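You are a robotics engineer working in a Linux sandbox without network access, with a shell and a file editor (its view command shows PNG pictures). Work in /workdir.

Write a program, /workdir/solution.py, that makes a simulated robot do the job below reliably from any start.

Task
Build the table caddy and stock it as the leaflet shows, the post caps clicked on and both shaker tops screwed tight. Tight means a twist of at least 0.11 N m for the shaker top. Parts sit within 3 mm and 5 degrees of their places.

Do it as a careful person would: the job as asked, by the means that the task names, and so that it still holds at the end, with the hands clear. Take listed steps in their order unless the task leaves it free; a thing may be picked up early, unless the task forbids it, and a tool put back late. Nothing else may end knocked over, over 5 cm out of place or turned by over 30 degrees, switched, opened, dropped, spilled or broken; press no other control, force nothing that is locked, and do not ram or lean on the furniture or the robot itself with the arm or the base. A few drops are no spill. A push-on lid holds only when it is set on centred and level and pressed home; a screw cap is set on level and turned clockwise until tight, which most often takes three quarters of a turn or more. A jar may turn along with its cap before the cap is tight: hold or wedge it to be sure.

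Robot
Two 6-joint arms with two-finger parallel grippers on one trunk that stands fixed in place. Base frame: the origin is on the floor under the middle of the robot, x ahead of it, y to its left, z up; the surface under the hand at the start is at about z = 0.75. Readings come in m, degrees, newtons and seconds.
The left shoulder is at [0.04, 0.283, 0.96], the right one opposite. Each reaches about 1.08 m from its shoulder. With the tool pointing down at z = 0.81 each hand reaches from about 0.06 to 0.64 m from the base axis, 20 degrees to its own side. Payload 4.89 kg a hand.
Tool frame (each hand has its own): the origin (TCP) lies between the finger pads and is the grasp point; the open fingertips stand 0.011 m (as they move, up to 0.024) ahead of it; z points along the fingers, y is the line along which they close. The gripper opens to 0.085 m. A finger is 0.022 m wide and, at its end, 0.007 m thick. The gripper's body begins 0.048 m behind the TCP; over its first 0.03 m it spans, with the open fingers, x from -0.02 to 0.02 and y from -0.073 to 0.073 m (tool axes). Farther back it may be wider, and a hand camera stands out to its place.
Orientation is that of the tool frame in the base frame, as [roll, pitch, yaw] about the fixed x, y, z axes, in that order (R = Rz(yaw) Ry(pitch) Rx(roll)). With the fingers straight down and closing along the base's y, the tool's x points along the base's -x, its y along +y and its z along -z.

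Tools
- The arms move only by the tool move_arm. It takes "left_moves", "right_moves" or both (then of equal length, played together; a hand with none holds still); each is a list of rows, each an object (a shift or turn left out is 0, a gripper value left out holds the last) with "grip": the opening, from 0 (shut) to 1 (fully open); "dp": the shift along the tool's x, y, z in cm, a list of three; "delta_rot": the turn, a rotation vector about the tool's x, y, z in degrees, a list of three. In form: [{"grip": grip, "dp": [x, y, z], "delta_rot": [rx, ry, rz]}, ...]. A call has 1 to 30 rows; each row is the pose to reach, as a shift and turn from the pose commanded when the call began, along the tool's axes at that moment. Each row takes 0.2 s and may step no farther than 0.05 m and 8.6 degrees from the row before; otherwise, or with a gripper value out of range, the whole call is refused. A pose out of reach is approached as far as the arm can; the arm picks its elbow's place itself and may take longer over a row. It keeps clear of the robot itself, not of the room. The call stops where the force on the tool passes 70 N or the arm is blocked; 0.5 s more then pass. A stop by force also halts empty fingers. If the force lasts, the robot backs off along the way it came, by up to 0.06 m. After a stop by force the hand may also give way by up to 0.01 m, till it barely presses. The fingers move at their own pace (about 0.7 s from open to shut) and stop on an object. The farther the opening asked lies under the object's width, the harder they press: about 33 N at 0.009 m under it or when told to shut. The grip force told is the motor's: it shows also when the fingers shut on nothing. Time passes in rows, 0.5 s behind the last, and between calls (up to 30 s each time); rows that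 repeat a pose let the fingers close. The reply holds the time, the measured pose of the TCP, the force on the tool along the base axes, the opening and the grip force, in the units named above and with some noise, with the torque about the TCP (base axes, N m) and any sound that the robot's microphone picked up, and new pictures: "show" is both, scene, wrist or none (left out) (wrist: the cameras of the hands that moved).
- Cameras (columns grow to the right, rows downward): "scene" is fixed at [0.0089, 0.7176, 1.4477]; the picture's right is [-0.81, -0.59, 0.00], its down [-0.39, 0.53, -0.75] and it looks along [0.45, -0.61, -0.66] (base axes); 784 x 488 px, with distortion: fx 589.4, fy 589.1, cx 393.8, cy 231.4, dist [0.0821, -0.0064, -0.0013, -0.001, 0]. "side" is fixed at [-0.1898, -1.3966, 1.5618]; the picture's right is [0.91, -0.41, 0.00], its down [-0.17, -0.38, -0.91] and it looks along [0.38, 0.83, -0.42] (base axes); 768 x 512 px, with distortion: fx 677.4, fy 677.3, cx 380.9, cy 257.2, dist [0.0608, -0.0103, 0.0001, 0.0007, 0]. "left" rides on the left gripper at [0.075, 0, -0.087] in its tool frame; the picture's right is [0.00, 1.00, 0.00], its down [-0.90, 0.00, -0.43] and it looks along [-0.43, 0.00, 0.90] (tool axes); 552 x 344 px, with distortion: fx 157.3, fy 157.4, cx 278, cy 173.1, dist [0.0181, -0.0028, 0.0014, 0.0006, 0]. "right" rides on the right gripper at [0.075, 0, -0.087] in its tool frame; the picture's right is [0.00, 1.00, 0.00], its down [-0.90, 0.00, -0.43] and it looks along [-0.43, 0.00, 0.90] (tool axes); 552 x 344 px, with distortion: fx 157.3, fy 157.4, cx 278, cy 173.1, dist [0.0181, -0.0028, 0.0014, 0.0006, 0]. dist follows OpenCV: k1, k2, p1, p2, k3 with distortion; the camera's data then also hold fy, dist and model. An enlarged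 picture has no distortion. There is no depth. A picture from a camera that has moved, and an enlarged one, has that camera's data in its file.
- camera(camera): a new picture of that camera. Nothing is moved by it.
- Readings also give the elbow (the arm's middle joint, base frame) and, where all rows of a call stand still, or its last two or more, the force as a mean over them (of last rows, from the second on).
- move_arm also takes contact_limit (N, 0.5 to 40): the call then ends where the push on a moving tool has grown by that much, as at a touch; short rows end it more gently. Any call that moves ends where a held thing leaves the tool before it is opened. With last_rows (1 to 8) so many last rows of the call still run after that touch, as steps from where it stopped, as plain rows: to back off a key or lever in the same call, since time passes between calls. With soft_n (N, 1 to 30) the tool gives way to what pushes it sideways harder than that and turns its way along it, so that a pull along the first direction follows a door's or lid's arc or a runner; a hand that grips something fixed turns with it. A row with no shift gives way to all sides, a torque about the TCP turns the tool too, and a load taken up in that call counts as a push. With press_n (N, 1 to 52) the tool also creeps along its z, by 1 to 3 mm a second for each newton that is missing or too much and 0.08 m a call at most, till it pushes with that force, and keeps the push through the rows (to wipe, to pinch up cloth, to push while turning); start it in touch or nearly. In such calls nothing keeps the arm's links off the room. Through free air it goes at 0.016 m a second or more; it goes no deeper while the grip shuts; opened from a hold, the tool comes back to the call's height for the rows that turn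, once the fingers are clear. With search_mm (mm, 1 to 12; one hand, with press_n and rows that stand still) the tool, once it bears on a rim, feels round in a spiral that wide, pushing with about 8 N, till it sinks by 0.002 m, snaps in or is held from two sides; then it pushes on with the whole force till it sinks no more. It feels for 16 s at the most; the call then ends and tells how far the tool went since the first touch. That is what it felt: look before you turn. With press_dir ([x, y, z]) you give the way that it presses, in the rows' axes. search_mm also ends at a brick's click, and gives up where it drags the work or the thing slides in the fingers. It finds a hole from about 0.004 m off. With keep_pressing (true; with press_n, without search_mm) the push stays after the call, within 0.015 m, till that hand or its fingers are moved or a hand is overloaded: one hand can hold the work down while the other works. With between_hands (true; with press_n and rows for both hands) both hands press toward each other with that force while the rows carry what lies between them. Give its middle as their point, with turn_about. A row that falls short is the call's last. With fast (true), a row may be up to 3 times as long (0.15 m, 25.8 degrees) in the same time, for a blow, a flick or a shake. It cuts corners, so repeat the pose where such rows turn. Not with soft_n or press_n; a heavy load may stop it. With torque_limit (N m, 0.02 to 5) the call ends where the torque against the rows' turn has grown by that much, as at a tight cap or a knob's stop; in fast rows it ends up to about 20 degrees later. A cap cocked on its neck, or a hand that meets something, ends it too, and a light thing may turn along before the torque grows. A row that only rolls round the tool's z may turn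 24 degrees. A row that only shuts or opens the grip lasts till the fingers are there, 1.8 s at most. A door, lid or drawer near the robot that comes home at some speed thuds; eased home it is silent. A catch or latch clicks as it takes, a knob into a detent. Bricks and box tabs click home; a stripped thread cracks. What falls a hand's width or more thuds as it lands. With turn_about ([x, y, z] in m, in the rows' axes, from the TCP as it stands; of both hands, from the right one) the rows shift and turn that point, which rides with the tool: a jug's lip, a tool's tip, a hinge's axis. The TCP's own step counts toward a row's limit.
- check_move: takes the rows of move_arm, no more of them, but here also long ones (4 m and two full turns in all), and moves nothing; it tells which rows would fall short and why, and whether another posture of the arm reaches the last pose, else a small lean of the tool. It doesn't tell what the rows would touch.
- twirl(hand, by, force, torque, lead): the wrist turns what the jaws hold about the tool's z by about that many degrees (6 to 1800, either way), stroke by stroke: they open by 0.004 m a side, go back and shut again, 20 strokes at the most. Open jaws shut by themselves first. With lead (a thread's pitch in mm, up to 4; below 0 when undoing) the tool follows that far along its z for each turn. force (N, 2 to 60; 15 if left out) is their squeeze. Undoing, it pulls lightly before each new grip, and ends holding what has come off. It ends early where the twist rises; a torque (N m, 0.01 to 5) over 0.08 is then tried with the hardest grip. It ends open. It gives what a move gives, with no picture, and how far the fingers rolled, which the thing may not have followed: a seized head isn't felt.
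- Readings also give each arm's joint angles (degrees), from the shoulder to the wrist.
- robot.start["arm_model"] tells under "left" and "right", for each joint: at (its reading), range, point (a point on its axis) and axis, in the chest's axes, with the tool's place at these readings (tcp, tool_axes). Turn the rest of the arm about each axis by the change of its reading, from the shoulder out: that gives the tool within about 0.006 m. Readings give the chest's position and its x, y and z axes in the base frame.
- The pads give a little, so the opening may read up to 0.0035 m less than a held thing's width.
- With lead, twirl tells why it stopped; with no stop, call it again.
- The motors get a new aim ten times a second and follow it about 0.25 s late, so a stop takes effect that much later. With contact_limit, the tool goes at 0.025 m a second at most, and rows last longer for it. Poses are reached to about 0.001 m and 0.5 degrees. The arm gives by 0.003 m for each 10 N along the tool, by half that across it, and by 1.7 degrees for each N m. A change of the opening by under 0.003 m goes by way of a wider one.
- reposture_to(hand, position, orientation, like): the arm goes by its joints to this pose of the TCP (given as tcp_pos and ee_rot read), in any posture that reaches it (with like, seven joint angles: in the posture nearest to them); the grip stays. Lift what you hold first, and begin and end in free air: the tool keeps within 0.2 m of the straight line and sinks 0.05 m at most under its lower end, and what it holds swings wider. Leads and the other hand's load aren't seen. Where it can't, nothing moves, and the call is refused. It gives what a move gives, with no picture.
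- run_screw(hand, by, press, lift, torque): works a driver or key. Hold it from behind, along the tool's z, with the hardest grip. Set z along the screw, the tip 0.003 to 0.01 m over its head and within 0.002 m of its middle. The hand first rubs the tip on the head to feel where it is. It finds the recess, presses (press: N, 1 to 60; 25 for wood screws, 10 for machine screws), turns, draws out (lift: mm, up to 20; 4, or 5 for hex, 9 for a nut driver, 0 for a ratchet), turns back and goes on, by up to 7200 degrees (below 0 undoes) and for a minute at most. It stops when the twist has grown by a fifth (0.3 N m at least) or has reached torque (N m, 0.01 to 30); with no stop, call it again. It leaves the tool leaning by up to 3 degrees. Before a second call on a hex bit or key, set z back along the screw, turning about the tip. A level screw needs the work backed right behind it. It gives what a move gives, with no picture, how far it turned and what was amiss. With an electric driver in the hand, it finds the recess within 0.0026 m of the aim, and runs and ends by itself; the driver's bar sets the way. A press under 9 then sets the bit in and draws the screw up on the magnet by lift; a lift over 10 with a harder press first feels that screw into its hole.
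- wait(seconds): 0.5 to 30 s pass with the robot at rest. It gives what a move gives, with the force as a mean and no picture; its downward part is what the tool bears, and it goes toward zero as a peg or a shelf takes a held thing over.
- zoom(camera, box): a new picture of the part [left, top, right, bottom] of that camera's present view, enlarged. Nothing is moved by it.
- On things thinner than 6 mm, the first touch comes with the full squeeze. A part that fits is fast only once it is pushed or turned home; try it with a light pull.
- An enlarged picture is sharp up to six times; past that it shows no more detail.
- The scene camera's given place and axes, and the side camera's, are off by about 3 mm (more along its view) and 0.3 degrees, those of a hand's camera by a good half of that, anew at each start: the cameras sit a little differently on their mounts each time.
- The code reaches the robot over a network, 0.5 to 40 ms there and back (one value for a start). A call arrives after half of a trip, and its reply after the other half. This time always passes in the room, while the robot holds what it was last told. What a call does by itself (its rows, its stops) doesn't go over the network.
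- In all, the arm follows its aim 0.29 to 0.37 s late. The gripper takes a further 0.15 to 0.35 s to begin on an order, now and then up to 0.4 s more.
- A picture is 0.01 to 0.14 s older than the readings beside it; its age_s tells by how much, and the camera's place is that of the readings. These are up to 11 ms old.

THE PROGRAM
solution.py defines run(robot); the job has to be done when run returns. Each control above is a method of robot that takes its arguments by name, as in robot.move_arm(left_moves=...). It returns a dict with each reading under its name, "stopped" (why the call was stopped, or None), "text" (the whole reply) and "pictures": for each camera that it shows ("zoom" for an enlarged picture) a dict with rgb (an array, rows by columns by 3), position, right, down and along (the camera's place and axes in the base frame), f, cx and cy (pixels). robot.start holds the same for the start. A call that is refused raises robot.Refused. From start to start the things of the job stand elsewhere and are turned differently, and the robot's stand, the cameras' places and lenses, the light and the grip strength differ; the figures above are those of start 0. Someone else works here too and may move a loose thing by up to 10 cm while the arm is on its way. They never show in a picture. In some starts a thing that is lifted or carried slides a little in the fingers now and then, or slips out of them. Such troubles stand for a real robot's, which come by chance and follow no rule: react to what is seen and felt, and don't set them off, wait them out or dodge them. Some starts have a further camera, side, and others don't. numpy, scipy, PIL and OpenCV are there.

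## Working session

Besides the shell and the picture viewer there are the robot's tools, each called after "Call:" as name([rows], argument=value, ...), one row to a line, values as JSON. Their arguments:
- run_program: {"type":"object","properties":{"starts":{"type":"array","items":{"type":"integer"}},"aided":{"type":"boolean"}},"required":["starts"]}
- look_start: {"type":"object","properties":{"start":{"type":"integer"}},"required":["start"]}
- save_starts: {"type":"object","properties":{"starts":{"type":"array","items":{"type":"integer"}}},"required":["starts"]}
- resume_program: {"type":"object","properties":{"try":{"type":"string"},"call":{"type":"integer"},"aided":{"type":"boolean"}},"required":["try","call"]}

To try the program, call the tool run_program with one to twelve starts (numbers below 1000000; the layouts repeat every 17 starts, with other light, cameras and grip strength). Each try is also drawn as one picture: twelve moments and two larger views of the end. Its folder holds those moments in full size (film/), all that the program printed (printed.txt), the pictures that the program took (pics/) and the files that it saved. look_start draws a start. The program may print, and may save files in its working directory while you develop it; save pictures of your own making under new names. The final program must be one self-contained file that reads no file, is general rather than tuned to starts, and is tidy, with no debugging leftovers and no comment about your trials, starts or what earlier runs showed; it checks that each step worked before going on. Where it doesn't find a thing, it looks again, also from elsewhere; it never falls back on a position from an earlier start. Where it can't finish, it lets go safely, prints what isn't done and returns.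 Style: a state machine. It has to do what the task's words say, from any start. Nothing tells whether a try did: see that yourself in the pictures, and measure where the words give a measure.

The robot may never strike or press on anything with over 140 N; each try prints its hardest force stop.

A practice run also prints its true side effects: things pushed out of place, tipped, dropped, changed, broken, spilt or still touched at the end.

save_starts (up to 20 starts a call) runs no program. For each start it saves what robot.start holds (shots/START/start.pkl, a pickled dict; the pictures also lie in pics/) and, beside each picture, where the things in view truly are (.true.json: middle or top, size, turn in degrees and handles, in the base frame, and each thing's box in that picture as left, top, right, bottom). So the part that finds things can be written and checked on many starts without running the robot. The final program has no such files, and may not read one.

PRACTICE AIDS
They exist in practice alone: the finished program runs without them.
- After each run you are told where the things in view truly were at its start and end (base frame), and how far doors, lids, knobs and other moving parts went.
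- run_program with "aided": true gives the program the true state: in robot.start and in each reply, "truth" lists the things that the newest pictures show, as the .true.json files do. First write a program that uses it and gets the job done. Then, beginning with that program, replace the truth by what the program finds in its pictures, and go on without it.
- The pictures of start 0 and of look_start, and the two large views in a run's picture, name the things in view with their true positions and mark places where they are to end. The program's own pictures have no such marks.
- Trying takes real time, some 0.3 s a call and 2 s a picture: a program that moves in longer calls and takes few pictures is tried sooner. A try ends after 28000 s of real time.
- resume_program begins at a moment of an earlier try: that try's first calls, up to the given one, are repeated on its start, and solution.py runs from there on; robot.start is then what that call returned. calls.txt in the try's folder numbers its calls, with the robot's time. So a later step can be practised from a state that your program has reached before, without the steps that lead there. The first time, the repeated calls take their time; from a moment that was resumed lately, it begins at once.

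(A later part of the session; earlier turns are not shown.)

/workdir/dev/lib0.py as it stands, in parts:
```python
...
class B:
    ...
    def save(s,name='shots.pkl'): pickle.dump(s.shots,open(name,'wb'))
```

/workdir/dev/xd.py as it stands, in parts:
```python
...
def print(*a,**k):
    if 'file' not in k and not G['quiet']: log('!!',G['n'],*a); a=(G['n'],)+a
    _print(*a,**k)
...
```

View /workdir/runs/056_start178/film.png

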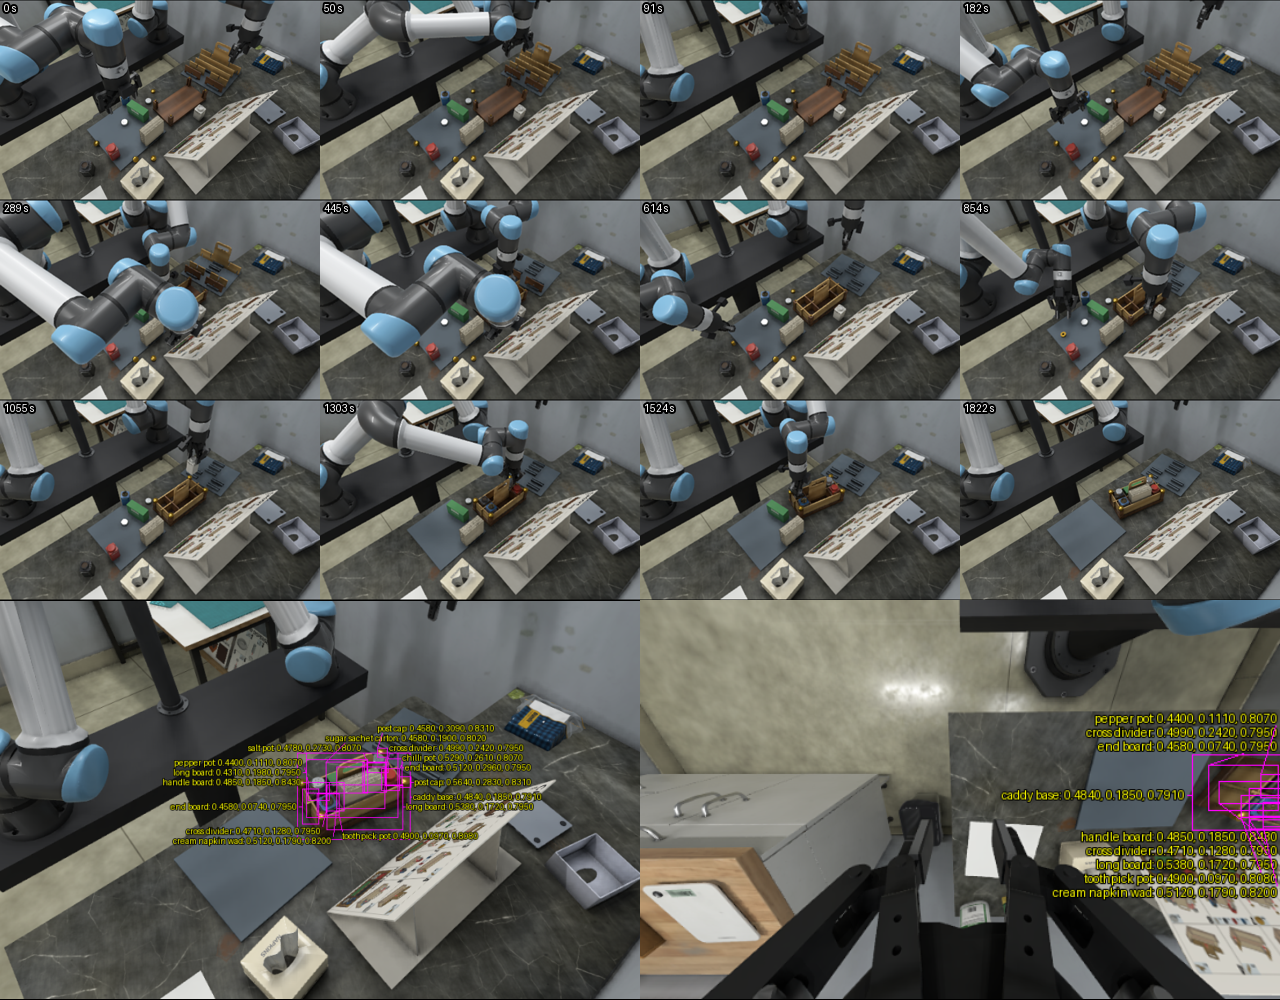

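```bash
cd /workdir && sed -n 149,200p dev/src/30_parts.py; cat runs/056_start178/printed.txt | head; tail -3 runs/056_start178/calls.txt | cut -c1-300
```

```text
# The leaflet's steps; each lists its parts with their seats in the frame of the base.
STEPS = [
    [(LONG, seat(0, b * POST[1])) for b in (1, -1)],
    [(END, seat(a * POST[0], 0, yaw=90)) for a in (1, -1)],
    [(HANDLE, seat(0, 0))],
    [(DIVIDER, seat(a * 58.5, 0, yaw=90)) for a in (1, -1)],
    [(CAP, seat(a * POST[0], b * POST[1], WALL)) for a, b in CORNERS],
    [(kind, seat(a * 84.4, b * 25.6)) for kind, (a, b) in zip((SALT, CHILLI, PEPPER, PICKS), CORNERS)],
    [(TOP, seat(a * 84.4, -25.6, FLOOR + TIGHT)) for a in (-1, 1)],
    [(CARTON, seat(0, -27.25))],
    [(WAD, seat(0, 27.25))]]
Trouble: the post cap slipped out of the fingers.
Trouble: the fingers did not close on the post cap.
Trouble: the shaker top has shifted in the fingers.
Trouble: the shaker top slipped out of the fingers.
Trouble: the caddy is not where it was.
Trouble: the sugar carton slipped out of the fingers.
The caddy is built and stocked.
1131 1818.0 s move_arm
1132 1819.1 s move_arm
1133 1822.5 s move_arm
```

```bash
cd /workdir && cat dev/src/90_job.py
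```

```text
# ---------------------------------------------------------------------- the job

class Job(Fitter):
    """The state machine.  Each state is a method that does its work and returns the next state."""

    MOST_TROUBLES, MOST_FAILURES, MOST_SEARCHES, MOST_SECONDS = 40, 12, 3, 3200

    def __init__(self, robot):
        super().__init__(robot)
        self.part = self.seat = None
        self.strays, self.capped, self.doubted = [], [], []
        self.passed = self.troubles = 0

    def run(self):
        state = self.survey
        while state:
            try:
                state = state()
            except Trouble as trouble:
                print(f"Trouble: {trouble}.")
                self.troubles += 1
                state = None if state == self.stop else self.recover if self.hopeful() else self.stop
        self.report()

    def hopeful(self):
        return (self.troubles < self.MOST_TROUBLES and self.link.readings["clock"] < self.MOST_SECONDS
                and all(searches < self.MOST_SEARCHES for searches in self.fruitless.values()))

    def open_seats(self, step):
        filled = [part.seat for part in self.parts] + self.capped
        return [(kind, seat) for kind, seat in step if not any(seat is other for other in filled)]

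    def holder(self):
        return next((arm for arm in self.arms if arm.load), None)

    def untightened(self):
        return [part for part in self.parts if part.kind is TOP and not part.loose]

    def pot_under(self, seat):
        return min((part for part in self.parts if part.kind in POTS and not part.loose), key=lambda pot: norm((pot.seat - seat)[:3, 3]))

    def target(self):
        """Where the part at hand is to go, in the base frame of the robot; None if it is only to be moved aside."""
        if self.seat is not None and self.part.kind is TOP:
            return self.pot_under(self.seat).pose @ shift(z=TIGHT * MM)
        return None if self.seat is None else self.base.pose @ self.seat

    def raise_arms(self):
        for arm in self.arms:
            arm.follow(moved(arm.aim, max(1.12 - arm.aim[2, 3], 0) * Z))

    def survey(self):
        """Find the base, and all else that a sweep of the table shows."""
        self.raise_arms()
        self.take_stock(*self.find_base())
        return self.count

    def relocate(self):
        """The caddy has been moved: sweep about its old place till it is found, and measure it closely."""
        self.raise_arms()
        x, y, _ = self.base.middle
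        for row in np.clip(x + np.array([0, -0.08, 0.08]), *SWEEPS[1:]):
            result = self.match_caddy(facing(self.sweep(row, y)[0], self.base.middle), 50)
            if result.support > 0.33:
                self.move_caddy(result.pose)
                self.base.sure = True
                self.world.note_relief()
                self.view_caddy([])
                return self.carry if self.holder() else self.choose
        raise Trouble("the caddy is not to be seen")

    def count(self):
        """Look closely at each loose part, and look again for those that are missing."""
        while suspects := [part for part in self.loose(*KIT) if not part.sure]:
            self.study(min(suspects, key=lambda part: norm(part.middle - self.handiest(part.middle)[0].aim[:3, 3])))
        for kind, number in KIT.items():
            while len(self.loose(kind)) < number:
                self.seek(kind)
        return self.choose

    def choose(self):
        """Pick the next part and its seat, in the order of the leaflet; a step that is complete is inspected first."""
        self.part = self.seat = None
        self.world.lanes.clear()
        for top in self.untightened():
            self.part, self.seat = top, top.seat
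            return self.resume
        for number, step in enumerate(STEPS):
            options = [(part, seat) for kind, seat in self.open_seats(step) for part in self.loose(kind) or [self.seek(kind)]]
            if options:
                self.part, self.seat = min(options, key=lambda option: (option[0].failures, tilt(option[0].pose) < 12))
                return self.take
            if number == self.passed:
                return self.inspect
        return self.stop

    def hindrance(self, part, target):
        """A loose part that leans on this one, or stands where this one is to go."""
        for other in self.loose(*KIT):
            leans = other.slant > part.slant + 12 and other.gap(part, 0.003) < 0.002
            blocks = target is not None and other.gap(Part(part.kind, target), 0.003) < 0.002
            if other is not part and (leans or blocks):
                return other
        return None

    def take(self):
        """Pick up the part at hand; if something is in the way, that is moved aside first."""
        part = self.part = self.confirm(self.part)
        if part.failures > self.MOST_FAILURES:
            raise Trouble(f"the {part.kind.name} has been tried too often")
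        target = self.target()
        hindrance = self.hindrance(part, target)
        if not hindrance and (plan := self.approach(part, target)):
            self.seize(plan, part)
            self.lift(plan.arm)
            return self.regrasp if part.kind in LIDS and 3 < tilt(part.pose) < 45 and target is not None else self.carry
        part.failures += 1
        if not (hindrance := hindrance or self.blocker(part, target)):
            part.snags.clear()
            raise Trouble(f"the hand cannot get at the {part.kind.name}")
        self.world.lanes.append(part.hull)
        self.part, self.seat = hindrance, None
        return self.take

    def carry(self):
        """Bring the part over its seat; if the grasp does not allow that, put it down or hand it over."""
        arm, part, target = self.holder(), self.part, self.target()
        if target is not None and (tool := self.setting(arm, target)) is not None:
            self.hover(arm, tool)
            return self.fit
        self.refit_load(arm)
        part.failures += 1
        for way in self.ways_on(part, target) if part.failures <= self.MOST_FAILURES else []:
            found = way(arm, part.grasp)
            if isinstance(found, tuple):
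                self.hand_over(arm, *found)
                return self.carry
            if found is not None:
                self.put_down(arm, found)
                return self.choose
        raise Trouble(f"the {part.kind.name} cannot be brought to its place")

    def regrasp(self):
        """Set the part down level, to measure it and take it anew; where there is no room for that, go on as it is."""
        arm, part = self.holder(), self.part
        part.failures += 1
        tool = self.resting(part, np.eye(4), self.target())(arm, part.grasp)
        if tool is None:
            return self.carry
        self.put_down(arm, tool)
        return self.choose

    def fit(self):
        """Measure the part in the fingers, and join it to the caddy."""
        arm, part = self.holder(), self.part
        watcher = None
        if part.kind in (*BOARDS, *PACKS) or part.failures or not self.still_there(arm, self.base, self.target()[:3, 3], 0.1):
            watcher = self.watch(part, apply(self.base.pose, [(a * POST[0] * MM, b * POST[1] * MM, STUD * MM) for a, b in CORNERS]))
        if watcher:
            self.refit_base(self.caddy_views(watcher))
        if not self.refit_load(arm, watcher) and part.failures < 3:
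            return self.regrasp
        if part.kind is TOP:
            pot = self.pot_under(self.seat)
            self.examine(pot, [self.peek(looker, pot.middle + 0.02 * Z, 0.045) for looker in (arm, watcher) if looker])
        target = self.target()
        tool = self.setting(arm, target, inertia=1.2)
        if tool is None:
            return self.carry
        if angle_between(tool, arm.aim) > 20 or norm((tool - arm.aim)[:2, 3]) > 0.02:
            raise Trouble(f"the {part.kind.name} has shifted in the fingers")
        arm.follow(moved(tool, (arm.aim - tool)[2, 3] * Z))
        if part.kind in BOARDS:
            self.slide_in(arm, tool)
        elif part.kind is CAP:
            self.click_on(arm, tool)
        elif part.kind is TOP:
            self.set_on_neck(arm, tool)
        else:
            self.stand_in(arm, tool)
        part.seat, part.failures = self.seat, 0
        if part.kind is TOP:
            return self.screw
        self.release(arm).pose = target
        self.withdraw(arm)
        return self.choose

    def screw(self):
        """Screw a top tight.  From then on, the pot and its top are one part."""
        arm, pot = self.holder(), self.pot_under(self.seat)
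        self.screw_home(arm, self.target(), self.base.pose @ self.seat)
        self.release(arm)
        self.withdraw(arm)
        pot.kind, pot.pose, pot.failures = SHAKER, self.base.pose @ pot.seat, 0
        self.parts.remove(self.part)
        self.capped.append(self.seat)
        return self.choose

    def resume(self):
        """Take hold again of a top that was set on its pot but is not tight yet."""
        top, pot = self.part, self.pot_under(self.seat)
        self.view_caddy([])
        if not self.found_seated(top):
            raise Trouble("the shaker top is not on its pot")
        pot.pose = moved(self.base.pose @ pot.seat, (top.pose - self.base.pose @ top.seat)[:3, 3] * (1, 1, 0))
        if not (plan := self.plan(top, self.target())):
            raise Trouble("the hand cannot get at the shaker top")
        self.seize(plan, top)
        return self.screw

    def askew(self, part, millimetres=2, degrees=3):
        """Whether a part that has play in the caddy is off its seat by more than so much."""
        error = inv(self.base.pose @ part.seat) @ part.pose
        shifted = part.kind in (*POTS, *PACKS) and norm(error[:2, 3]) > millimetres * MM
        return shifted or (part.kind in UNFIXED and abs(heading(error)) > degrees)

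    def inspect(self):
        """Look at what the last step has fitted, and at all that it may have shifted.  Lids were checked by sound and twist."""
        fresh = [kind for kind, _ in STEPS[self.passed] if kind not in LIDS]
        parts = [part for kind in dict.fromkeys([*fresh, *UNFIXED]) for part in self.parts if part.seat is not None and part.kind is kind]
        whole, close = self.view_caddy([part for part in parts if part.kind not in BOARDS])
        for part in parts:
            if not self.examine(part, whole if part.kind in BOARDS else close) and part.kind in fresh and not self.found_seated(part):
                raise Trouble(f"the {part.kind.name} is not on its seat")
        self.strays = [part for part in parts if self.askew(part) and part.failures < 4]
        if self.strays:
            return self.adjust
        for part in parts:
            part.failures = 0
        self.passed += 1
        return self.choose

    def adjust(self):
        """Set right the parts that the inspection found askew."""
        for part in filter(self.askew, self.strays):
            part.failures += 1
            mend = self.drag if part.kind in PACKS else self.straighten if part.kind is DIVIDER else self.nudge
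            if not mend(part, self.base.pose @ part.seat):
                part.failures += 1
        return self.inspect

    def recover(self):
        """Get both hands clear, and put in doubt what was believed of the part at hand."""
        for arm in self.arms:
            if arm.load and not arm.load.loose:
                self.release(arm)
            arm.grip(0 if arm.load else min(arm.width + 0.006, OPEN))
            self.withdraw(arm)
        if self.part:
            self.part.failures += 1
            self.part.sure = bool(self.holder())
            if self.part.failures > self.MOST_FAILURES:
                return self.stop
        if not self.base.sure:
            return self.relocate if len(self.parts) > 1 else self.survey
        if self.holder():
            return self.regrasp if self.part.kind in LIDS or self.part.failures % 3 == 2 else self.carry
        if self.part not in self.parts or not self.part.loose:
            return self.choose
        eludes = self.part.failures > 2 and self.part.grasp is None and self.part.kind in KIT
        return self.doubt if eludes and self.part not in self.doubted else self.take

    def doubt(self):
        """A part that keeps eluding the hand may be something else: if one more of its kind is found, the less likely one goes."""
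        self.doubted.append(self.part)
        self.parts.remove(min(self.seek(self.part.kind), self.part, key=lambda part: part.likeness))
        return self.choose

    def stop(self):
        """Put down whatever is held, and draw both hands clear."""
        for arm in self.arms:
            if arm.load:
                tool = self.resting(arm.load, level(arm.load.kind.shape, arm.load.pose))(arm, arm.load.grasp)
                if tool is not None:
                    self.hover(arm, tool)
                arm.ease(moved(arm.aim, (TABLE - arm.load.hull[:, 2].min() - 0.003) * Z), 3)
                self.release(arm)
            self.withdraw(arm)
        for arm in self.arms:
            self.park(arm)

    def report(self):
        undone = [f"one {kind.name} is not fitted" for step in STEPS for kind, _ in self.open_seats(step)]
        undone += ["one shaker top is not tight" for _ in self.untightened()]
        undone += [f"one {part.kind.name} may be askew" for part in self.parts if part.seat is not None and self.askew(part, 3, 5)]
        print("Not done: " + "; ".join(undone) + "." if undone else "The caddy is built and stocked.")


def run(robot):
    Job(robot).run()
```

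```bash
mkdir -p /workdir/tmp && cd /workdir && cat > tmp/t056.txt <<'EOF'
174 caddy base middle [0.613, 0.084, 0.791], turned 90.0 degrees; handle board middle [0.614, 0.084, 0.843], turned -90.0 degrees; long board middle [0.558, 0.083, 0.795], turned -90.0 degrees; end board middle [0.614, -0.03, 0.795], turned 0.0 degrees; cross divider middle [0.614, 0.025, 0.796], turned -1.0 degrees; long board middle [0.668, 0.085, 0.795], turned -90.0 degrees; end board middle [0.613, 0.198, 0.795], turned 0.0 degrees; cross divider middle [0.613, 0.143, 0.796], turned 3.0 degrees; salt pot middle [0.586, 0.168, 0.807], turned 90.0 degrees; pepper pot middle [0.587, 0.001, 0.807], turned 90.0 degrees; chilli pot middle [0.639, 0.168, 0.807], turned -90.0 degrees; toothpick pot middle [0.639, -0.001, 0.808], turned 1.0 degrees; sugar sachet carton middle [0.586, 0.083, 0.802], turned -90.0 degrees; cream napkin wad middle [0.64, 0.085, 0.82], turned 90.0 degrees; post cap middle [0.558, 0.198, 0.831], turned 154.0 degrees; post cap middle [0.667, 0.198, 0.831], turned -11.0 degrees
177 caddy base middle [0.523, 0.09, 0.791], turned 4.0 degrees; handle board middle [0.523, 0.089, 0.843], turned 4.0 degrees; long board middle [0.518, 0.144, 0.795], turned 4.0 degrees; end board middle [0.41, 0.081, 0.795], turned -86.0 degrees; cross divider middle [0.465, 0.084, 0.795], turned -83.0 degrees; long board middle [0.527, 0.035, 0.795], turned 4.0 degrees; end board middle [0.637, 0.098, 0.795], turned -86.0 degrees; cross divider middle [0.582, 0.093, 0.795], turned -86.0 degrees; salt pot middle [0.606, 0.121, 0.807], turned 94.0 degrees; pepper pot middle [0.437, 0.108, 0.807], turned 94.0 degrees; chilli pot middle [0.61, 0.071, 0.807], turned -86.0 degrees; toothpick pot middle [0.442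, 0.057, 0.808], turned 4.0 degrees; sugar sachet carton middle [0.52, 0.116, 0.802], turned -175.0 degrees; cream napkin wad middle [0.526, 0.063, 0.82], turned -176.0 degrees; post cap middle [0.414, 0.027, 0.831], turned -55.0 degrees; post cap middle [0.633, 0.153, 0.831], turned 111.0 degrees
178 caddy base middle [0.484, 0.185, 0.791], turned -104.0 degrees; handle board middle [0.485, 0.185, 0.843], turned -104.0 degrees; long board middle [0.431, 0.198, 0.795], turned -104.0 degrees; end board middle [0.458, 0.074, 0.795], turned -14.0 degrees; cross divider middle [0.471, 0.128, 0.795], turned -13.0 degrees; long board middle [0.538, 0.172, 0.795], turned -103.0 degrees; end board middle [0.512, 0.296, 0.795], turned -14.0 degrees; cross divider middle [0.499, 0.242, 0.795], turned -14.0 degrees; salt pot middle [0.478, 0.273, 0.807], turned -101.0 degrees; pepper pot middle [0.44, 0.111, 0.807], turned 76.0 degrees; chilli pot middle [0.529, 0.261, 0.807], turned 77.0 degrees; toothpick pot middle [0.49, 0.097, 0.808], turned 78.0 degrees; sugar sachet carton middle [0.458, 0.19, 0.802], turned 77.0 degrees; cream napkin wad middle [0.512, 0.179, 0.82], turned -104.0 degrees; post cap middle [0.564, 0.283, 0.831], turned -17.0 degrees; post cap middle [0.458, 0.309, 0.831], turned -118.0 degrees
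179 caddy base middle [0.414, 0.126, 0.791], turned -102.0 degrees; handle board middle [0.415, 0.126, 0.843], turned -102.0 degrees; long board middle [0.36, 0.137, 0.795], turned -102.0 degrees; end board middle [0.39, 0.014, 0.795], turned -12.0 degrees; cross divider middle [0.402, 0.068, 0.796], turned -15.0 degrees; long board middle [0.467, 0.113, 0.795], turned -102.0 degrees; end board middle [0.439, 0.237, 0.795], turned -13.0 degrees; cross divider middle [0.427, 0.184, 0.795], turned -14.0 degrees; salt pot middle [0.407, 0.213, 0.807], turned 168.0 degrees; pepper pot middle [0.371, 0.049, 0.807], turned 80.0 degrees; chilli pot middle [0.458, 0.203, 0.807], turned -101.0 degrees; toothpick pot middle [0.42, 0.037, 0.808], turned -102.0 degrees; sugar sachet carton middle [0.388, 0.132, 0.802], turned -103.0 degrees; cream napkin wad middle [0.441, 0.12, 0.82], turned -103.0 degrees; post cap middle [0.491, 0.225, 0.831], turned 59.0 degrees; post cap middle [0.442, 0.003, 0.831], turned 77.0 degrees
181 caddy base middle [0.551, 0.148, 0.791], turned -91.0 degrees; handle board middle [0.552, 0.149, 0.843], turned -91.0 degrees; long board middle [0.496, 0.148, 0.795], turned -91.0 degrees; end board middle [0.551, 0.034, 0.795], turned -1.0 degrees; cross divider middle [0.551, 0.09, 0.795], turned -2.0 degrees; long board middle [0.606, 0.148, 0.795], turned -91.0 degrees; end board middle [0.553, 0.262, 0.795], turned -1.0 degrees; cross divider middle [0.553, 0.208, 0.796], turned -3.0 degrees; salt pot middle [0.526, 0.233, 0.807], turned 0.0 degrees; pepper pot middle [0.525, 0.065, 0.807], turned -1.0 degrees; chilli pot middle [0.578, 0.233, 0.807], turned -90.0 degrees; toothpick pot middle [0.577, 0.064, 0.808], turned -90.0 degrees; sugar sachet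 carton middle [0.525, 0.148, 0.802], turned -91.0 degrees; cream napkin wad middle [0.58, 0.148, 0.82], turned -91.0 degrees; post cap middle [0.605, 0.034, 0.831], turned 46.0 degrees; post cap middle [0.498, 0.263, 0.831], turned 160.0 degrees
182 caddy base middle [0.531, 0.104, 0.791], turned 0.0 degrees; handle board middle [0.53, 0.105, 0.843], turned 0.0 degrees; long board middle [0.532, 0.049, 0.795], turned 0.0 degrees; end board middle [0.645, 0.104, 0.795], turned -90.0 degrees; cross divider middle [0.589, 0.105, 0.796], turned -92.0 degrees; long board middle [0.532, 0.159, 0.795], turned 0.0 degrees; end board middle [0.417, 0.105, 0.795], turned -90.0 degrees; cross divider middle [0.472, 0.105, 0.795], turned -92.0 degrees; salt pot middle [0.447, 0.078, 0.807], turned 90.0 degrees; pepper pot middle [0.615, 0.079, 0.807], turned 179.0 degrees; chilli pot middle [0.447, 0.13, 0.807], turned 90.0 degrees; toothpick pot middle [0.616, 0.13, 0.808], turned 0.0 degrees; sugar sachet carton middle [0.531, 0.077, 0.802], turned 0.0 degrees; cream napkin wad middle [0.532, 0.131, 0.82], turned 180.0 degrees; post cap middle [0.645, 0.158, 0.831], turned -16.0 degrees; post cap middle [0.417, 0.159, 0.831], turned 18.0 degrees
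184 caddy base middle [0.599, 0.131, 0.791], turned -110.0 degrees; handle board middle [0.6, 0.131, 0.843], turned -110.0 degrees; long board middle [0.547, 0.15, 0.795], turned -110.0 degrees; end board middle [0.561, 0.024, 0.795], turned -20.0 degrees; cross divider middle [0.58, 0.076, 0.795], turned -20.0 degrees; long board middle [0.651, 0.113, 0.795], turned -110.0 degrees; end board middle [0.638, 0.239, 0.795], turned -20.0 degrees; cross divider middle [0.62, 0.187, 0.795], turned -21.0 degrees; salt pot middle [0.603, 0.22, 0.807], turned 70.0 degrees; pepper pot middle [0.546, 0.06, 0.807], turned -108.0 degrees; chilli pot middle [0.653, 0.202, 0.807], turned 160.0 degrees; toothpick pot middle [0.594, 0.044, 0.808], turned -109.0 degrees; sugar sachet carton middle [0.573, 0.14, 0.802], turned -110.0 degrees; cream napkin wad middle [0.625, 0.123, 0.82], turned -110.0 degrees; post cap middle [0.586, 0.257, 0.831], turned -3.0 degrees; post cap middle [0.689, 0.22, 0.831], turned -132.0 degrees
186 caddy base middle [0.47, 0.136, 0.791], turned 93.0 degrees; handle board middle [0.471, 0.135, 0.843], turned -87.0 degrees; long board middle [0.415, 0.132, 0.795], turned -87.0 degrees; end board middle [0.476, 0.021, 0.795], turned 3.0 degrees; cross divider middle [0.474, 0.077, 0.795], turned 4.0 degrees; long board middle [0.524, 0.139, 0.795], turned -87.0 degrees; end board middle [0.464, 0.249, 0.795], turned 3.0 degrees; cross divider middle [0.467, 0.194, 0.795], turned 4.0 degrees; salt pot middle [0.44, 0.219, 0.807], turned 94.0 degrees; pepper pot middle [0.449, 0.05, 0.807], turned 93.0 degrees; chilli pot middle [0.492, 0.221, 0.807], turned 94.0 degrees; toothpick pot middle [0.501, 0.053, 0.808], turned -87.0 degrees; sugar sachet carton middle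 [0.443, 0.133, 0.802], turned 94.0 degrees; cream napkin wad middle [0.497, 0.139, 0.82], turned -87.0 degrees; post cap middle [0.518, 0.252, 0.831], turned 124.0 degrees; post cap middle [0.409, 0.246, 0.831], turned -117.0 degrees
187 caddy base middle [0.451, 0.125, 0.791], turned -103.0 degrees; handle board middle [0.452, 0.125, 0.843], turned -103.0 degrees; long board middle [0.397, 0.137, 0.795], turned -103.0 degrees; end board middle [0.426, 0.014, 0.795], turned -13.0 degrees; cross divider middle [0.439, 0.068, 0.796], turned -15.0 degrees; long board middle [0.505, 0.113, 0.795], turned -103.0 degrees; end board middle [0.477, 0.236, 0.795], turned -13.0 degrees; cross divider middle [0.465, 0.183, 0.795], turned -14.0 degrees; salt pot middle [0.444, 0.212, 0.807], turned 77.0 degrees; pepper pot middle [0.408, 0.05, 0.807], turned 80.0 degrees; chilli pot middle [0.494, 0.201, 0.807], turned 167.0 degrees; toothpick pot middle [0.457, 0.036, 0.808], turned 77.0 degrees; sugar sachet carton middle [0.425, 0.132, 0.802], turned -103.0 degrees; cream napkin wad middle [0.477, 0.119, 0.82], turned -103.0 degrees; post cap middle [0.423, 0.248, 0.831], turned -177.0 degrees; post cap middle [0.53, 0.224, 0.831], turned 59.0 degrees
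188 caddy base middle [0.389, -0.006, 0.791], turned 13.0 degrees; handle board middle [0.39, -0.007, 0.843], turned 13.0 degrees; long board middle [0.376, 0.047, 0.795], turned 13.0 degrees; end board middle [0.278, -0.032, 0.795], turned -77.0 degrees; cross divider middle [0.333, -0.02, 0.795], turned -76.0 degrees; long board middle [0.401, -0.06, 0.795], turned 13.0 degrees; end board middle [0.5, 0.019, 0.795], turned -77.0 degrees; cross divider middle [0.447, 0.006, 0.795], turned -79.0 degrees; salt pot middle [0.465, 0.038, 0.807], turned 13.0 degrees; pepper pot middle [0.301, -0.001, 0.807], turned 13.0 degrees; chilli pot middle [0.476, -0.011, 0.807], turned 12.0 degrees; toothpick pot middle [0.313, -0.051, 0.808], turned -77.0 degrees; sugar sachet carton middle [0.384, 0.02, 0.802], turned 12.0 degrees; cream napkin wad middle [0.395, -0.033, 0.82], turned 14.0 degrees; post cap middle [0.265, 0.021, 0.831], turned -60.0 degrees; post cap middle [0.512, -0.034, 0.831], turned 12.0 degrees
EOF
cat > dev/chk.py <<'EOF'
import re,sys,numpy as np
SEATS={'handle board':[(0,0)],'long board':[(0,54.5),(0,-54.5)],'end board':[(114,0),(-114,0)],'cross divider':[(58.5,0),(-58.5,0)],
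'salt pot':[(-84.4,-25.6)],'chilli pot':[(-84.4,25.6)],'pepper pot':[(84.4,-25.6)],'toothpick pot':[(84.4,25.6)],
'sugar sachet carton':[(0,-27.25)],'cream napkin wad':[(0,27.25)],'post cap':[(a*114,b*54.5) for a in(1,-1) for b in (1,-1)]}
for line in open(sys.argv[1]):
    n,rest=line.split(' ',1)
    it=[(m[0].strip(),np.array(eval(m[1]))*1000,float(m[2])) for m in re.findall(r'([a-z ]+) middle (\[[^\]]*\]), turned (-?[\d.]+)',rest)]
    _,c,yaw=it[0]; best=None
    for y in (yaw,yaw+180):
        r=np.radians(y);R=np.array([[np.cos(r),np.sin(r)],[-np.sin(r),np.cos(r)]])
        out=[]
        for k,p,t in it[1:]:
            q=R@(p-c)[:2]; e=min(np.hypot(*(q-s)) for s in SEATS[k])
            a=0 if k=='post cap' else abs((t-y+45)%90-45)
            out.append((k,e,a,p[2]))
        if best is None or sum(o[1] for o in out)<sum(o[1] for o in best): best=out;by=y
    w=max(best,key=lambda o:o[1]);a=max(best,key=lambda o:o[2])
    print(n,'frame',by-yaw,'worst shift %.1f mm (%s)'%(w[1],w[0]),'worst turn %.0f (%s)'%(a[2],a[0]),'z',[int(o[3]) for o in best])
EOF
python3 dev/chk.py tmp/t056.txt; python3 - <<'EOF'
from PIL import Image
import glob
ims=[]
for s in [174,177,179,181,182,184,186,187,188]:
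    f=sorted(glob.glob(f'/workdir/runs/056_start{s}/film/*.png'))[-1]
    ims.append(Image.open(f).convert('RGB'))
print([i.size for i in ims])
w,h=ims[0].size
W=Image.new('RGB',(3*640,3*400))
for i,im in enumerate(ims): W.paste(im.resize((640,400)),((i%3)*640,(i//3)*400))
W.save('/workdir/tmp/ends056.png')
EOF
```

```text
174 frame 180.0 worst shift 1.5 mm (salt pot) worst turn 3 (cross divider) z [843, 795, 795, 796, 795, 795, 796, 807, 807, 807, 808, 802, 820, 831, 831]
177 frame 180.0 worst shift 2.1 mm (toothpick pot) worst turn 3 (cross divider) z [843, 795, 795, 795, 795, 795, 795, 807, 807, 807, 808, 802, 820, 831, 831]
178 frame 0.0 worst shift 2.1 mm (pepper pot) worst turn 3 (salt pot) z [843, 795, 795, 795, 795, 795, 795, 807, 807, 807, 808, 802, 820, 831, 831]
179 frame 0.0 worst shift 1.9 mm (toothpick pot) worst turn 3 (cross divider) z [843, 795, 795, 796, 795, 795, 795, 807, 807, 807, 808, 802, 820, 831, 831]
181 frame 0.0 worst shift 2.1 mm (toothpick pot) worst turn 2 (cross divider) z [843, 795, 795, 795, 795, 795, 796, 807, 807, 807, 808, 802, 820, 831, 831]
182 frame 0.0 worst shift 1.4 mm (handle board) worst turn 2 (cross divider) z [843, 795, 795, 796, 795, 795, 795, 807, 807, 807, 808, 802, 820, 831, 831]
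184 frame 0.0 worst shift 1.4 mm (cross divider) worst turn 2 (pepper pot) z [843, 795, 795, 795, 795, 795, 795, 807, 807, 807, 808, 802, 820, 831, 831]
186 frame 180.0 worst shift 1.6 mm (sugar sachet carton) worst turn 1 (cross divider) z [843, 795, 795, 795, 795, 795, 795, 807, 807, 807, 808, 802, 820, 831, 831]
187 frame 0.0 worst shift 1.7 mm (pepper pot) worst turn 3 (pepper pot) z [843, 795, 795, 796, 795, 795, 795, 807, 807, 807, 808, 802, 820, 831, 831]
188 frame 180.0 worst shift 1.5 mm (cross divider) worst turn 2 (cross divider) z [843, 795, 795, 795, 795, 795, 795, 807, 807, 807, 808, 802, 820, 831, 831]
[(640, 400), (640, 400), (640, 400), (640, 400), (640, 400), (640, 400), (640, 400), (640, 400), (640, 400)]
```

View /workdir/tmp/ends056.png

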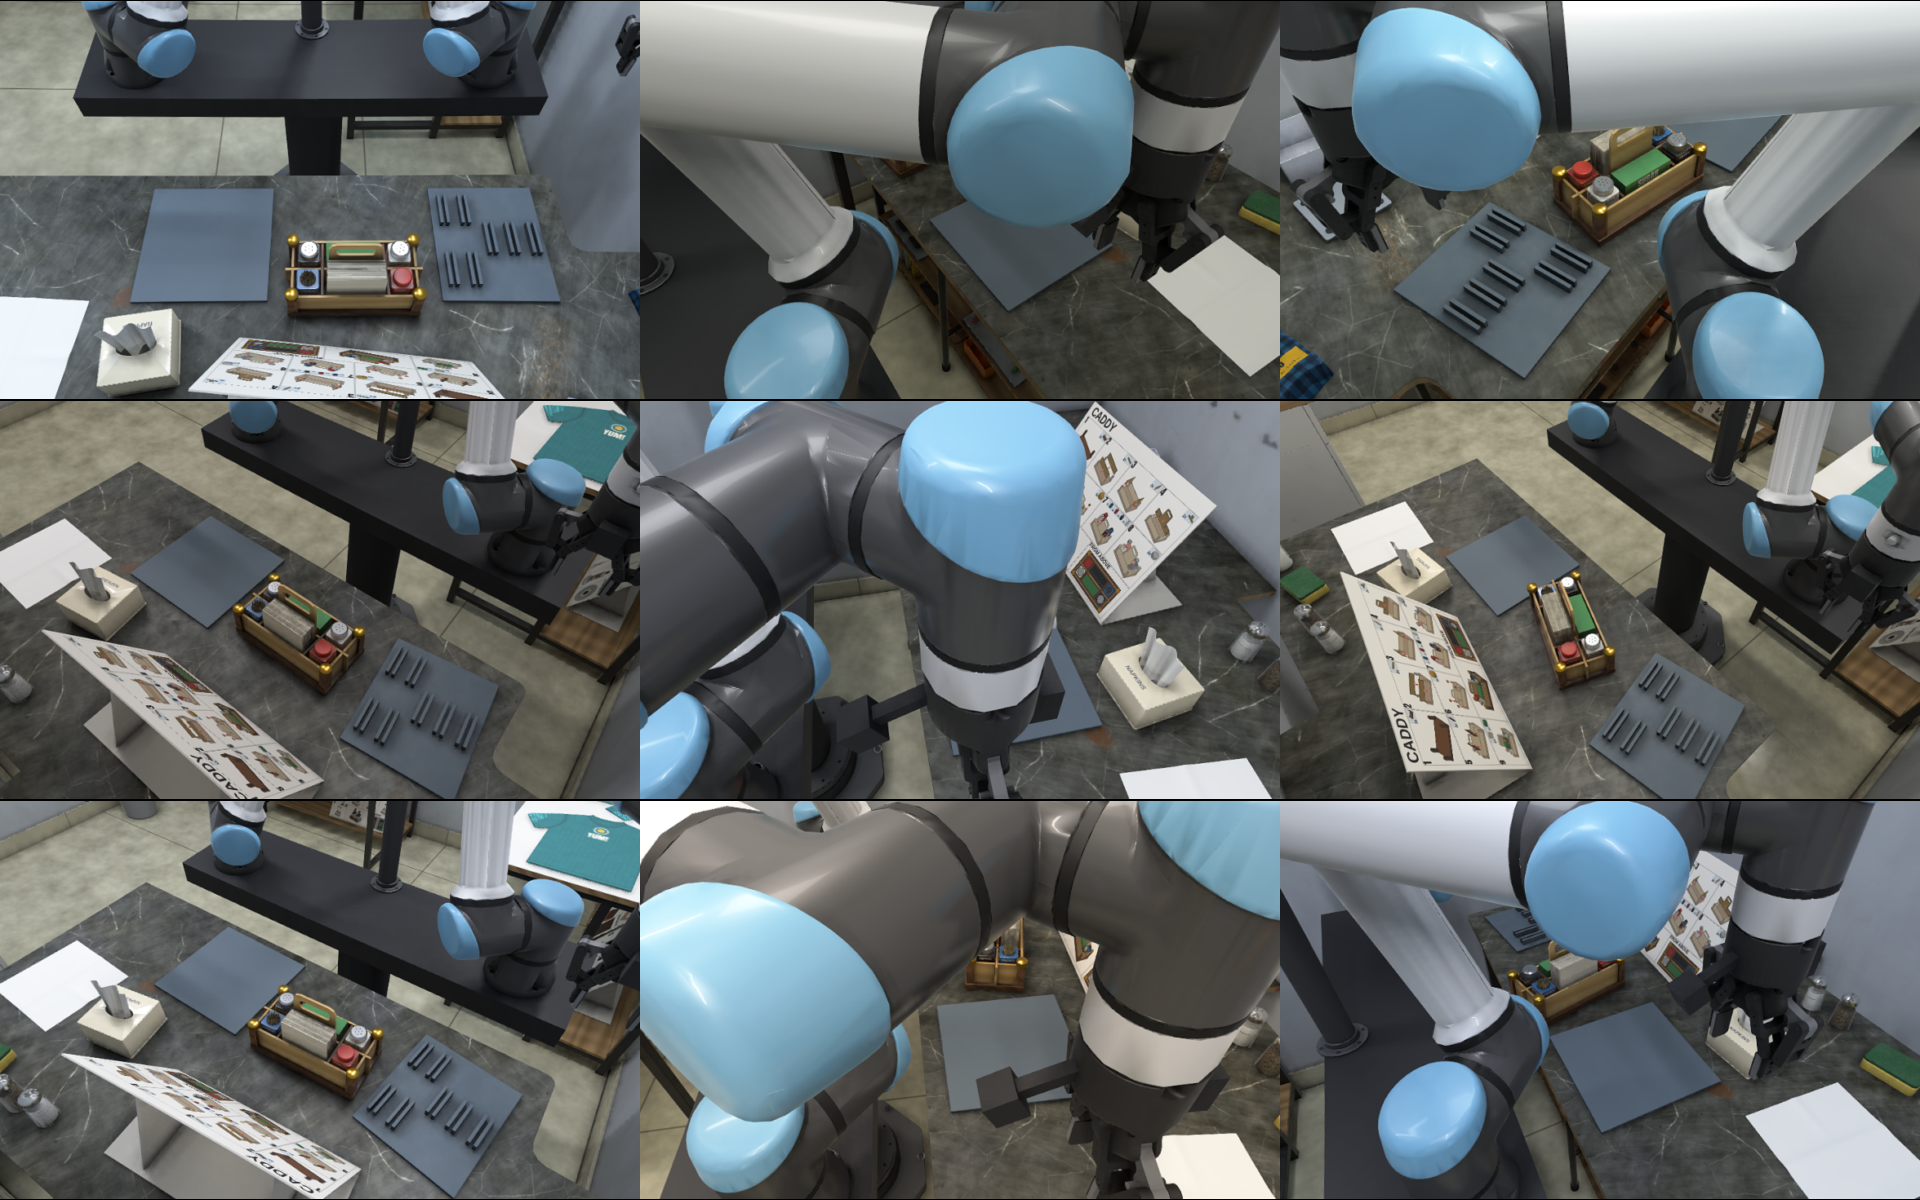

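```bash
cd /workdir && ls runs/056_start177/pics | tail -12; ls runs/056_start177/pics | wc -l; grep -n "def screw_home" -A48 dev/src/80_fitter.py; grep -n "def click_on" -A28 dev/src/80_fitter.py; grep -c twirl runs/056_start177/calls.txt
```

```text
986_zoom.json
986_zoom.png
987_zoom.json
987_zoom.png
988_zoom.json
988_zoom.png
989_zoom.json
989_zoom.png
990_zoom.json
990_zoom.png
991_zoom.json
991_zoom.png
648
113:    def screw_home(self, arm, seat, home):
114-        """Screw the held top down till it is tight; slowly where that may be soon.
115-
116-        Its pot, slid to the middle of the pocket, turns along till its corners are wedged, and is turned back afterwards."""
117-        x, y, z = (inv(self.base.pose) @ seat)[:3, 3]
118-        middle = self.base.pose @ shift(*np.sign((x, y)) * POCKET, z)
119-        arm.follow(moved(arm.aim, (middle - seat)[:3, 3]), step=0.002)
120-        tools, arcs = self.free_arcs(arm, arm.load, middle)
121-        start, degrees, tight, turned_by = tools[arcs.argmax()], min(arcs.max(), 120), False, 0
122-        if degrees < 30:
123-            raise Trouble("the hand has no room to turn the shaker top")
124-        while not tight and turned_by < 1200:
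125-            self.regrip(arm, start)
126-            tight = self.stroke(arm, degrees, -5 * MM * Z, 3 if turned_by + degrees > 500 or arm.load.failures else 8)
127-            turned_by += degrees
128-        self.regrip(arm, start @ spin(Z, WEDGED))
129-        arm.follow(start @ spin(Z, WEDGED / 2), moved(start, (home - start)[:3, 3] * (1, 1, 0)), step=0.002)
130-        if not tight:
131-            raise Trouble("the shaker top does not get tight")
132-
133-    def nudge(self, part, seat, *excursions):
134-        """Grip a part where it stands in the caddy, and shift it to its seat, first beyond that by any excursions.
135-
136-        Tells whether the hand could get at it."""
137-        if plan := self.plan(part, seat):
138-            self.seize(plan, part)
139-            home = min(seat @ turns(part.kind) @ part.grasp.tool, key=lambda T: angle_between(T, plan.tool))
140-            home = moved(home, (plan.arm.aim - home)[2, 3] * Z + 0.4 * MM * Z)
141-            for goal in [*(moved(home, excursion) for excursion in excursions), home]:
142-                if not plan.arm.ease(goal, 8, step=0.001):
143-                    plan.arm.settle(goal)
144-            self.release(plan.arm)
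145-            self.withdraw(plan.arm)
146-        return bool(plan)
147-
148-    def straighten(self, divider, seat):
149-        """Pots leave the fingers no room at a divider: the one that it has swung towards is slid against it, and back."""
150-        pots = [part for part in self.parts if part.kind in POTS and not part.loose]
151-        if not pots:
152-            return self.nudge(divider, seat)
153-        end = np.sign(divider.seat[0, 3])
154-        corner = end * X - np.sign(end * heading(inv(seat) @ divider.pose)) * Y
155-        pot = max(pots, key=lambda pot: pot.seat[:3, 3] @ corner)
156-        return self.nudge(pot, self.base.pose @ pot.seat, -3.5 * MM * end * self.base.pose[:3, 0])
157-
158-    def drag(self, pack, seat):
159-        """Press two fingertips on a pack's top, and slide it to its seat.  Tells whether the hand could get at it."""
160-        error = inv(seat) @ pack.pose
161-        outward = 1.5 * MM * np.sign(pack.seat[1, 3]) * Y
58:    def click_on(self, arm, tool):
59-        """Press a cap on to its stud till it is heard to snap."""
60-        if arm.sink_to(moved(tool, 0.011 * Z)):
61-            for limit in (25, 35):
62-                heard = len(self.link.heard)
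63-                arm.ease(moved(tool, -0.0004 * limit * Z), limit, step=0.002)
64-                if any("snap" in sound or "click" in sound for sound in self.link.heard[heard:]):
65-                    arm.follow(arm.tcp)
66-                    return
67-        raise Trouble("the post cap did not click on")
68-
69-    def free_arcs(self, arm, top, seat):
70-        """Tool poses all round a top, and for each the degrees of the clockwise stroke that the hand has room for from there."""
71-        grasp = SETTING_GRASPS[TOP][0]
72-        tools = seat @ spin(Z, np.arange(0, -360, -7.5)) @ grasp.tool
73-        free = arm.slack(tools) > 3
74-        if free.any():
75-            free[free] = self.sweep_gap(hand(grasp.width + 0.007), tools[free], Z, (0, 0.01, 0.04), [top]) > 2.5 * MM
76-        lengths = np.array([np.argmin(np.append(np.roll(free, -k), False)) for k in range(len(free))])
77-        return tools, 7.5 * (lengths - 1)
78-
79-    def settings(self, arm, part, grasp, seat):
80-        """For a top, the hand also needs room to start the thread."""
81-        if part.kind is not TOP:
82-            return super().settings(arm, part, grasp, seat)
83-        tools, degrees = self.free_arcs(arm, part, seat)
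84-        usable = (degrees > 40) & (tilt(grasp.tool) > 165) & (arm.slack(moved(tools, self.headroom(seat))) > 2)
85-        tops = tools[usable] @ inv(grasp.tool)
86-        return pose(rotation(swing(tops[:, :3, 2], Z)) @ tops[:, :3, :3], seat[:3, 3]) @ grasp.tool, 150 / np.minimum(degrees[usable], 120)
0
```

```bash
cd /workdir && python3 - <<'EOF'
from PIL import Image
import glob,re
W=Image.new('RGB',(6*300,4*250))
for r,s in enumerate([177,182,187,188]):
    fs=sorted(glob.glob(f'runs/056_start{s}/pics/*.png'),key=lambda f:int(re.findall(r'/(\d+)_',f)[-1]))[-24:]
    print([f.split('/')[-1] for f in fs][-24:], [Image.open(f).size for f in fs][:3])
    for c,f in enumerate(fs[::4]):
        im=Image.open(f).convert('RGB'); im.thumbnail((300,250)); W.paste(im,(c*300,r*250))
W.save('tmp/last056.png')
EOF
```

```text
['965_zoom.png', '966_zoom.png', '967_zoom.png', '968_zoom.png', '969_zoom.png', '970_zoom.png', '971_zoom.png', '972_zoom.png', '974_zoom.png', '975_zoom.png', '976_zoom.png', '977_zoom.png', '978_zoom.png', '979_zoom.png', '980_zoom.png', '981_zoom.png', '984_zoom.png', '985_zoom.png', '986_zoom.png', '987_zoom.png', '988_zoom.png', '989_zoom.png', '990_zoom.png', '991_zoom.png'] [(552, 347), (552, 347), (552, 347)]
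['902_zoom.png', '903_zoom.png', '904_zoom.png', '905_zoom.png', '906_zoom.png', '907_zoom.png', '908_zoom.png', '909_zoom.png', '919_zoom.png', '920_zoom.png', '921_zoom.png', '922_zoom.png', '923_zoom.png', '924_zoom.png', '925_zoom.png', '926_zoom.png', '928_zoom.png', '929_zoom.png', '930_zoom.png', '931_zoom.png', '932_zoom.png', '933_zoom.png', '934_zoom.png', '935_zoom.png'] [(552, 347), (552, 347), (552, 347)]
['1052_zoom.png', '1053_zoom.png', '1054_zoom.png', '1055_zoom.png', '1056_zoom.png', '1057_zoom.png', '1058_zoom.png', '1059_zoom.png', '1069_zoom.png', '1070_zoom.png', '1071_zoom.png', '1072_zoom.png', '1073_zoom.png', '1074_zoom.png', '1075_zoom.png', '1076_zoom.png', '1078_zoom.png', '1079_zoom.png', '1080_zoom.png', '1081_zoom.png', '1082_zoom.png', '1083_zoom.png', '1084_zoom.png', '1085_zoom.png'] [(552, 347), (552, 347), (552, 347)]
['1068_zoom.png', '1069_zoom.png', '1070_zoom.png', '1071_zoom.png', '1072_zoom.png', '1073_zoom.png', '1074_zoom.png', '1075_zoom.png', '1083_zoom.png', '1084_zoom.png', '1085_zoom.png', '1086_zoom.png', '1087_zoom.png', '1088_zoom.png', '1089_zoom.png', '1090_zoom.png', '1092_zoom.png', '1093_zoom.png', '1094_zoom.png', '1095_zoom.png', '1096_zoom.png', '1097_zoom.png', '1098_zoom.png', '1099_zoom.png'] [(552, 347), (552, 347), (552, 347)]
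```

View /workdir/tmp/last056.png

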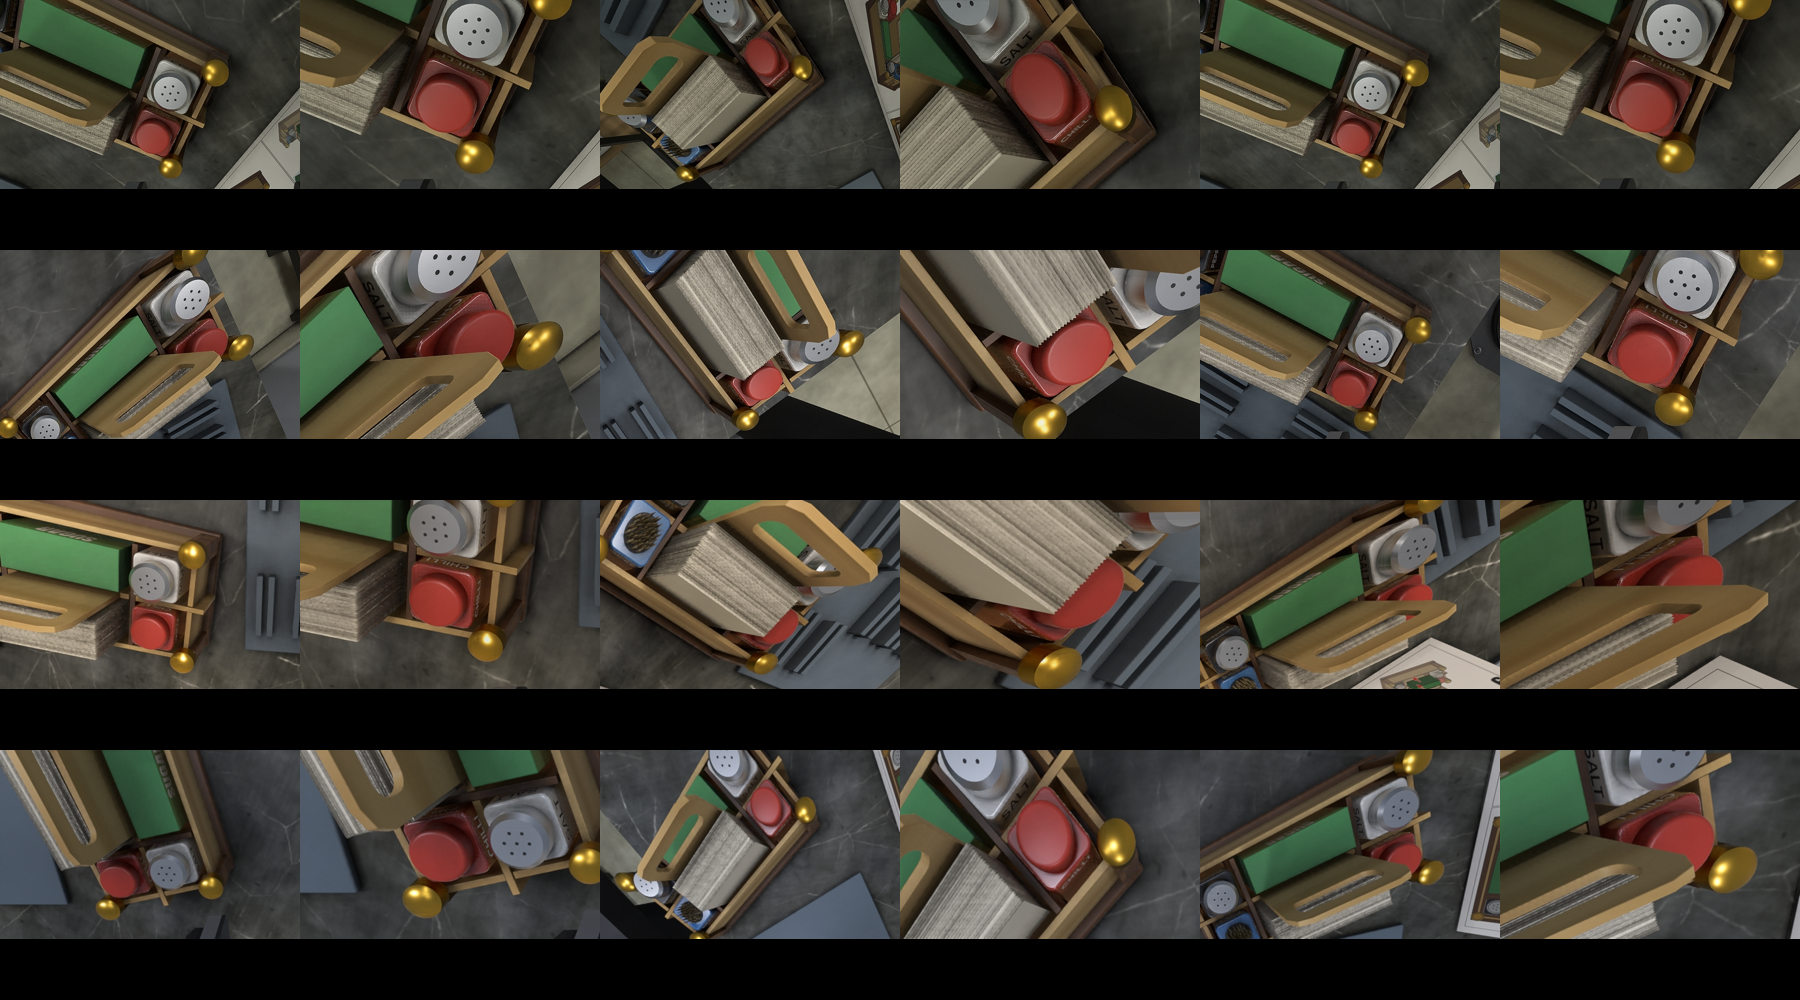

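```bash
cd /workdir && python3 - <<'EOF'
from PIL import Image
import glob,re
W=Image.new('RGB',(6*280,4*178))
for r,s in enumerate([177,182,187,188]):
    fs=sorted(glob.glob(f'runs/056_start{s}/pics/*.png'),key=lambda f:int(re.findall(r'/(\d+)_',f)[-1]))[-24:]
    for c,f in enumerate(fs[1::8]+fs[5::8]):
        im=Image.open(f).convert('RGB'); im.thumbnail((280,178)); W.paste(im,(c*280,r*178))
W.save('tmp/last056b.png')
EOF
cp solution.py dev/old/solution_056.py; cp -r dev/src dev/old/src_056; df -h /workdir | tail -1
```

```text
/dev/vda        252G  8.6G   73G  11% /
```

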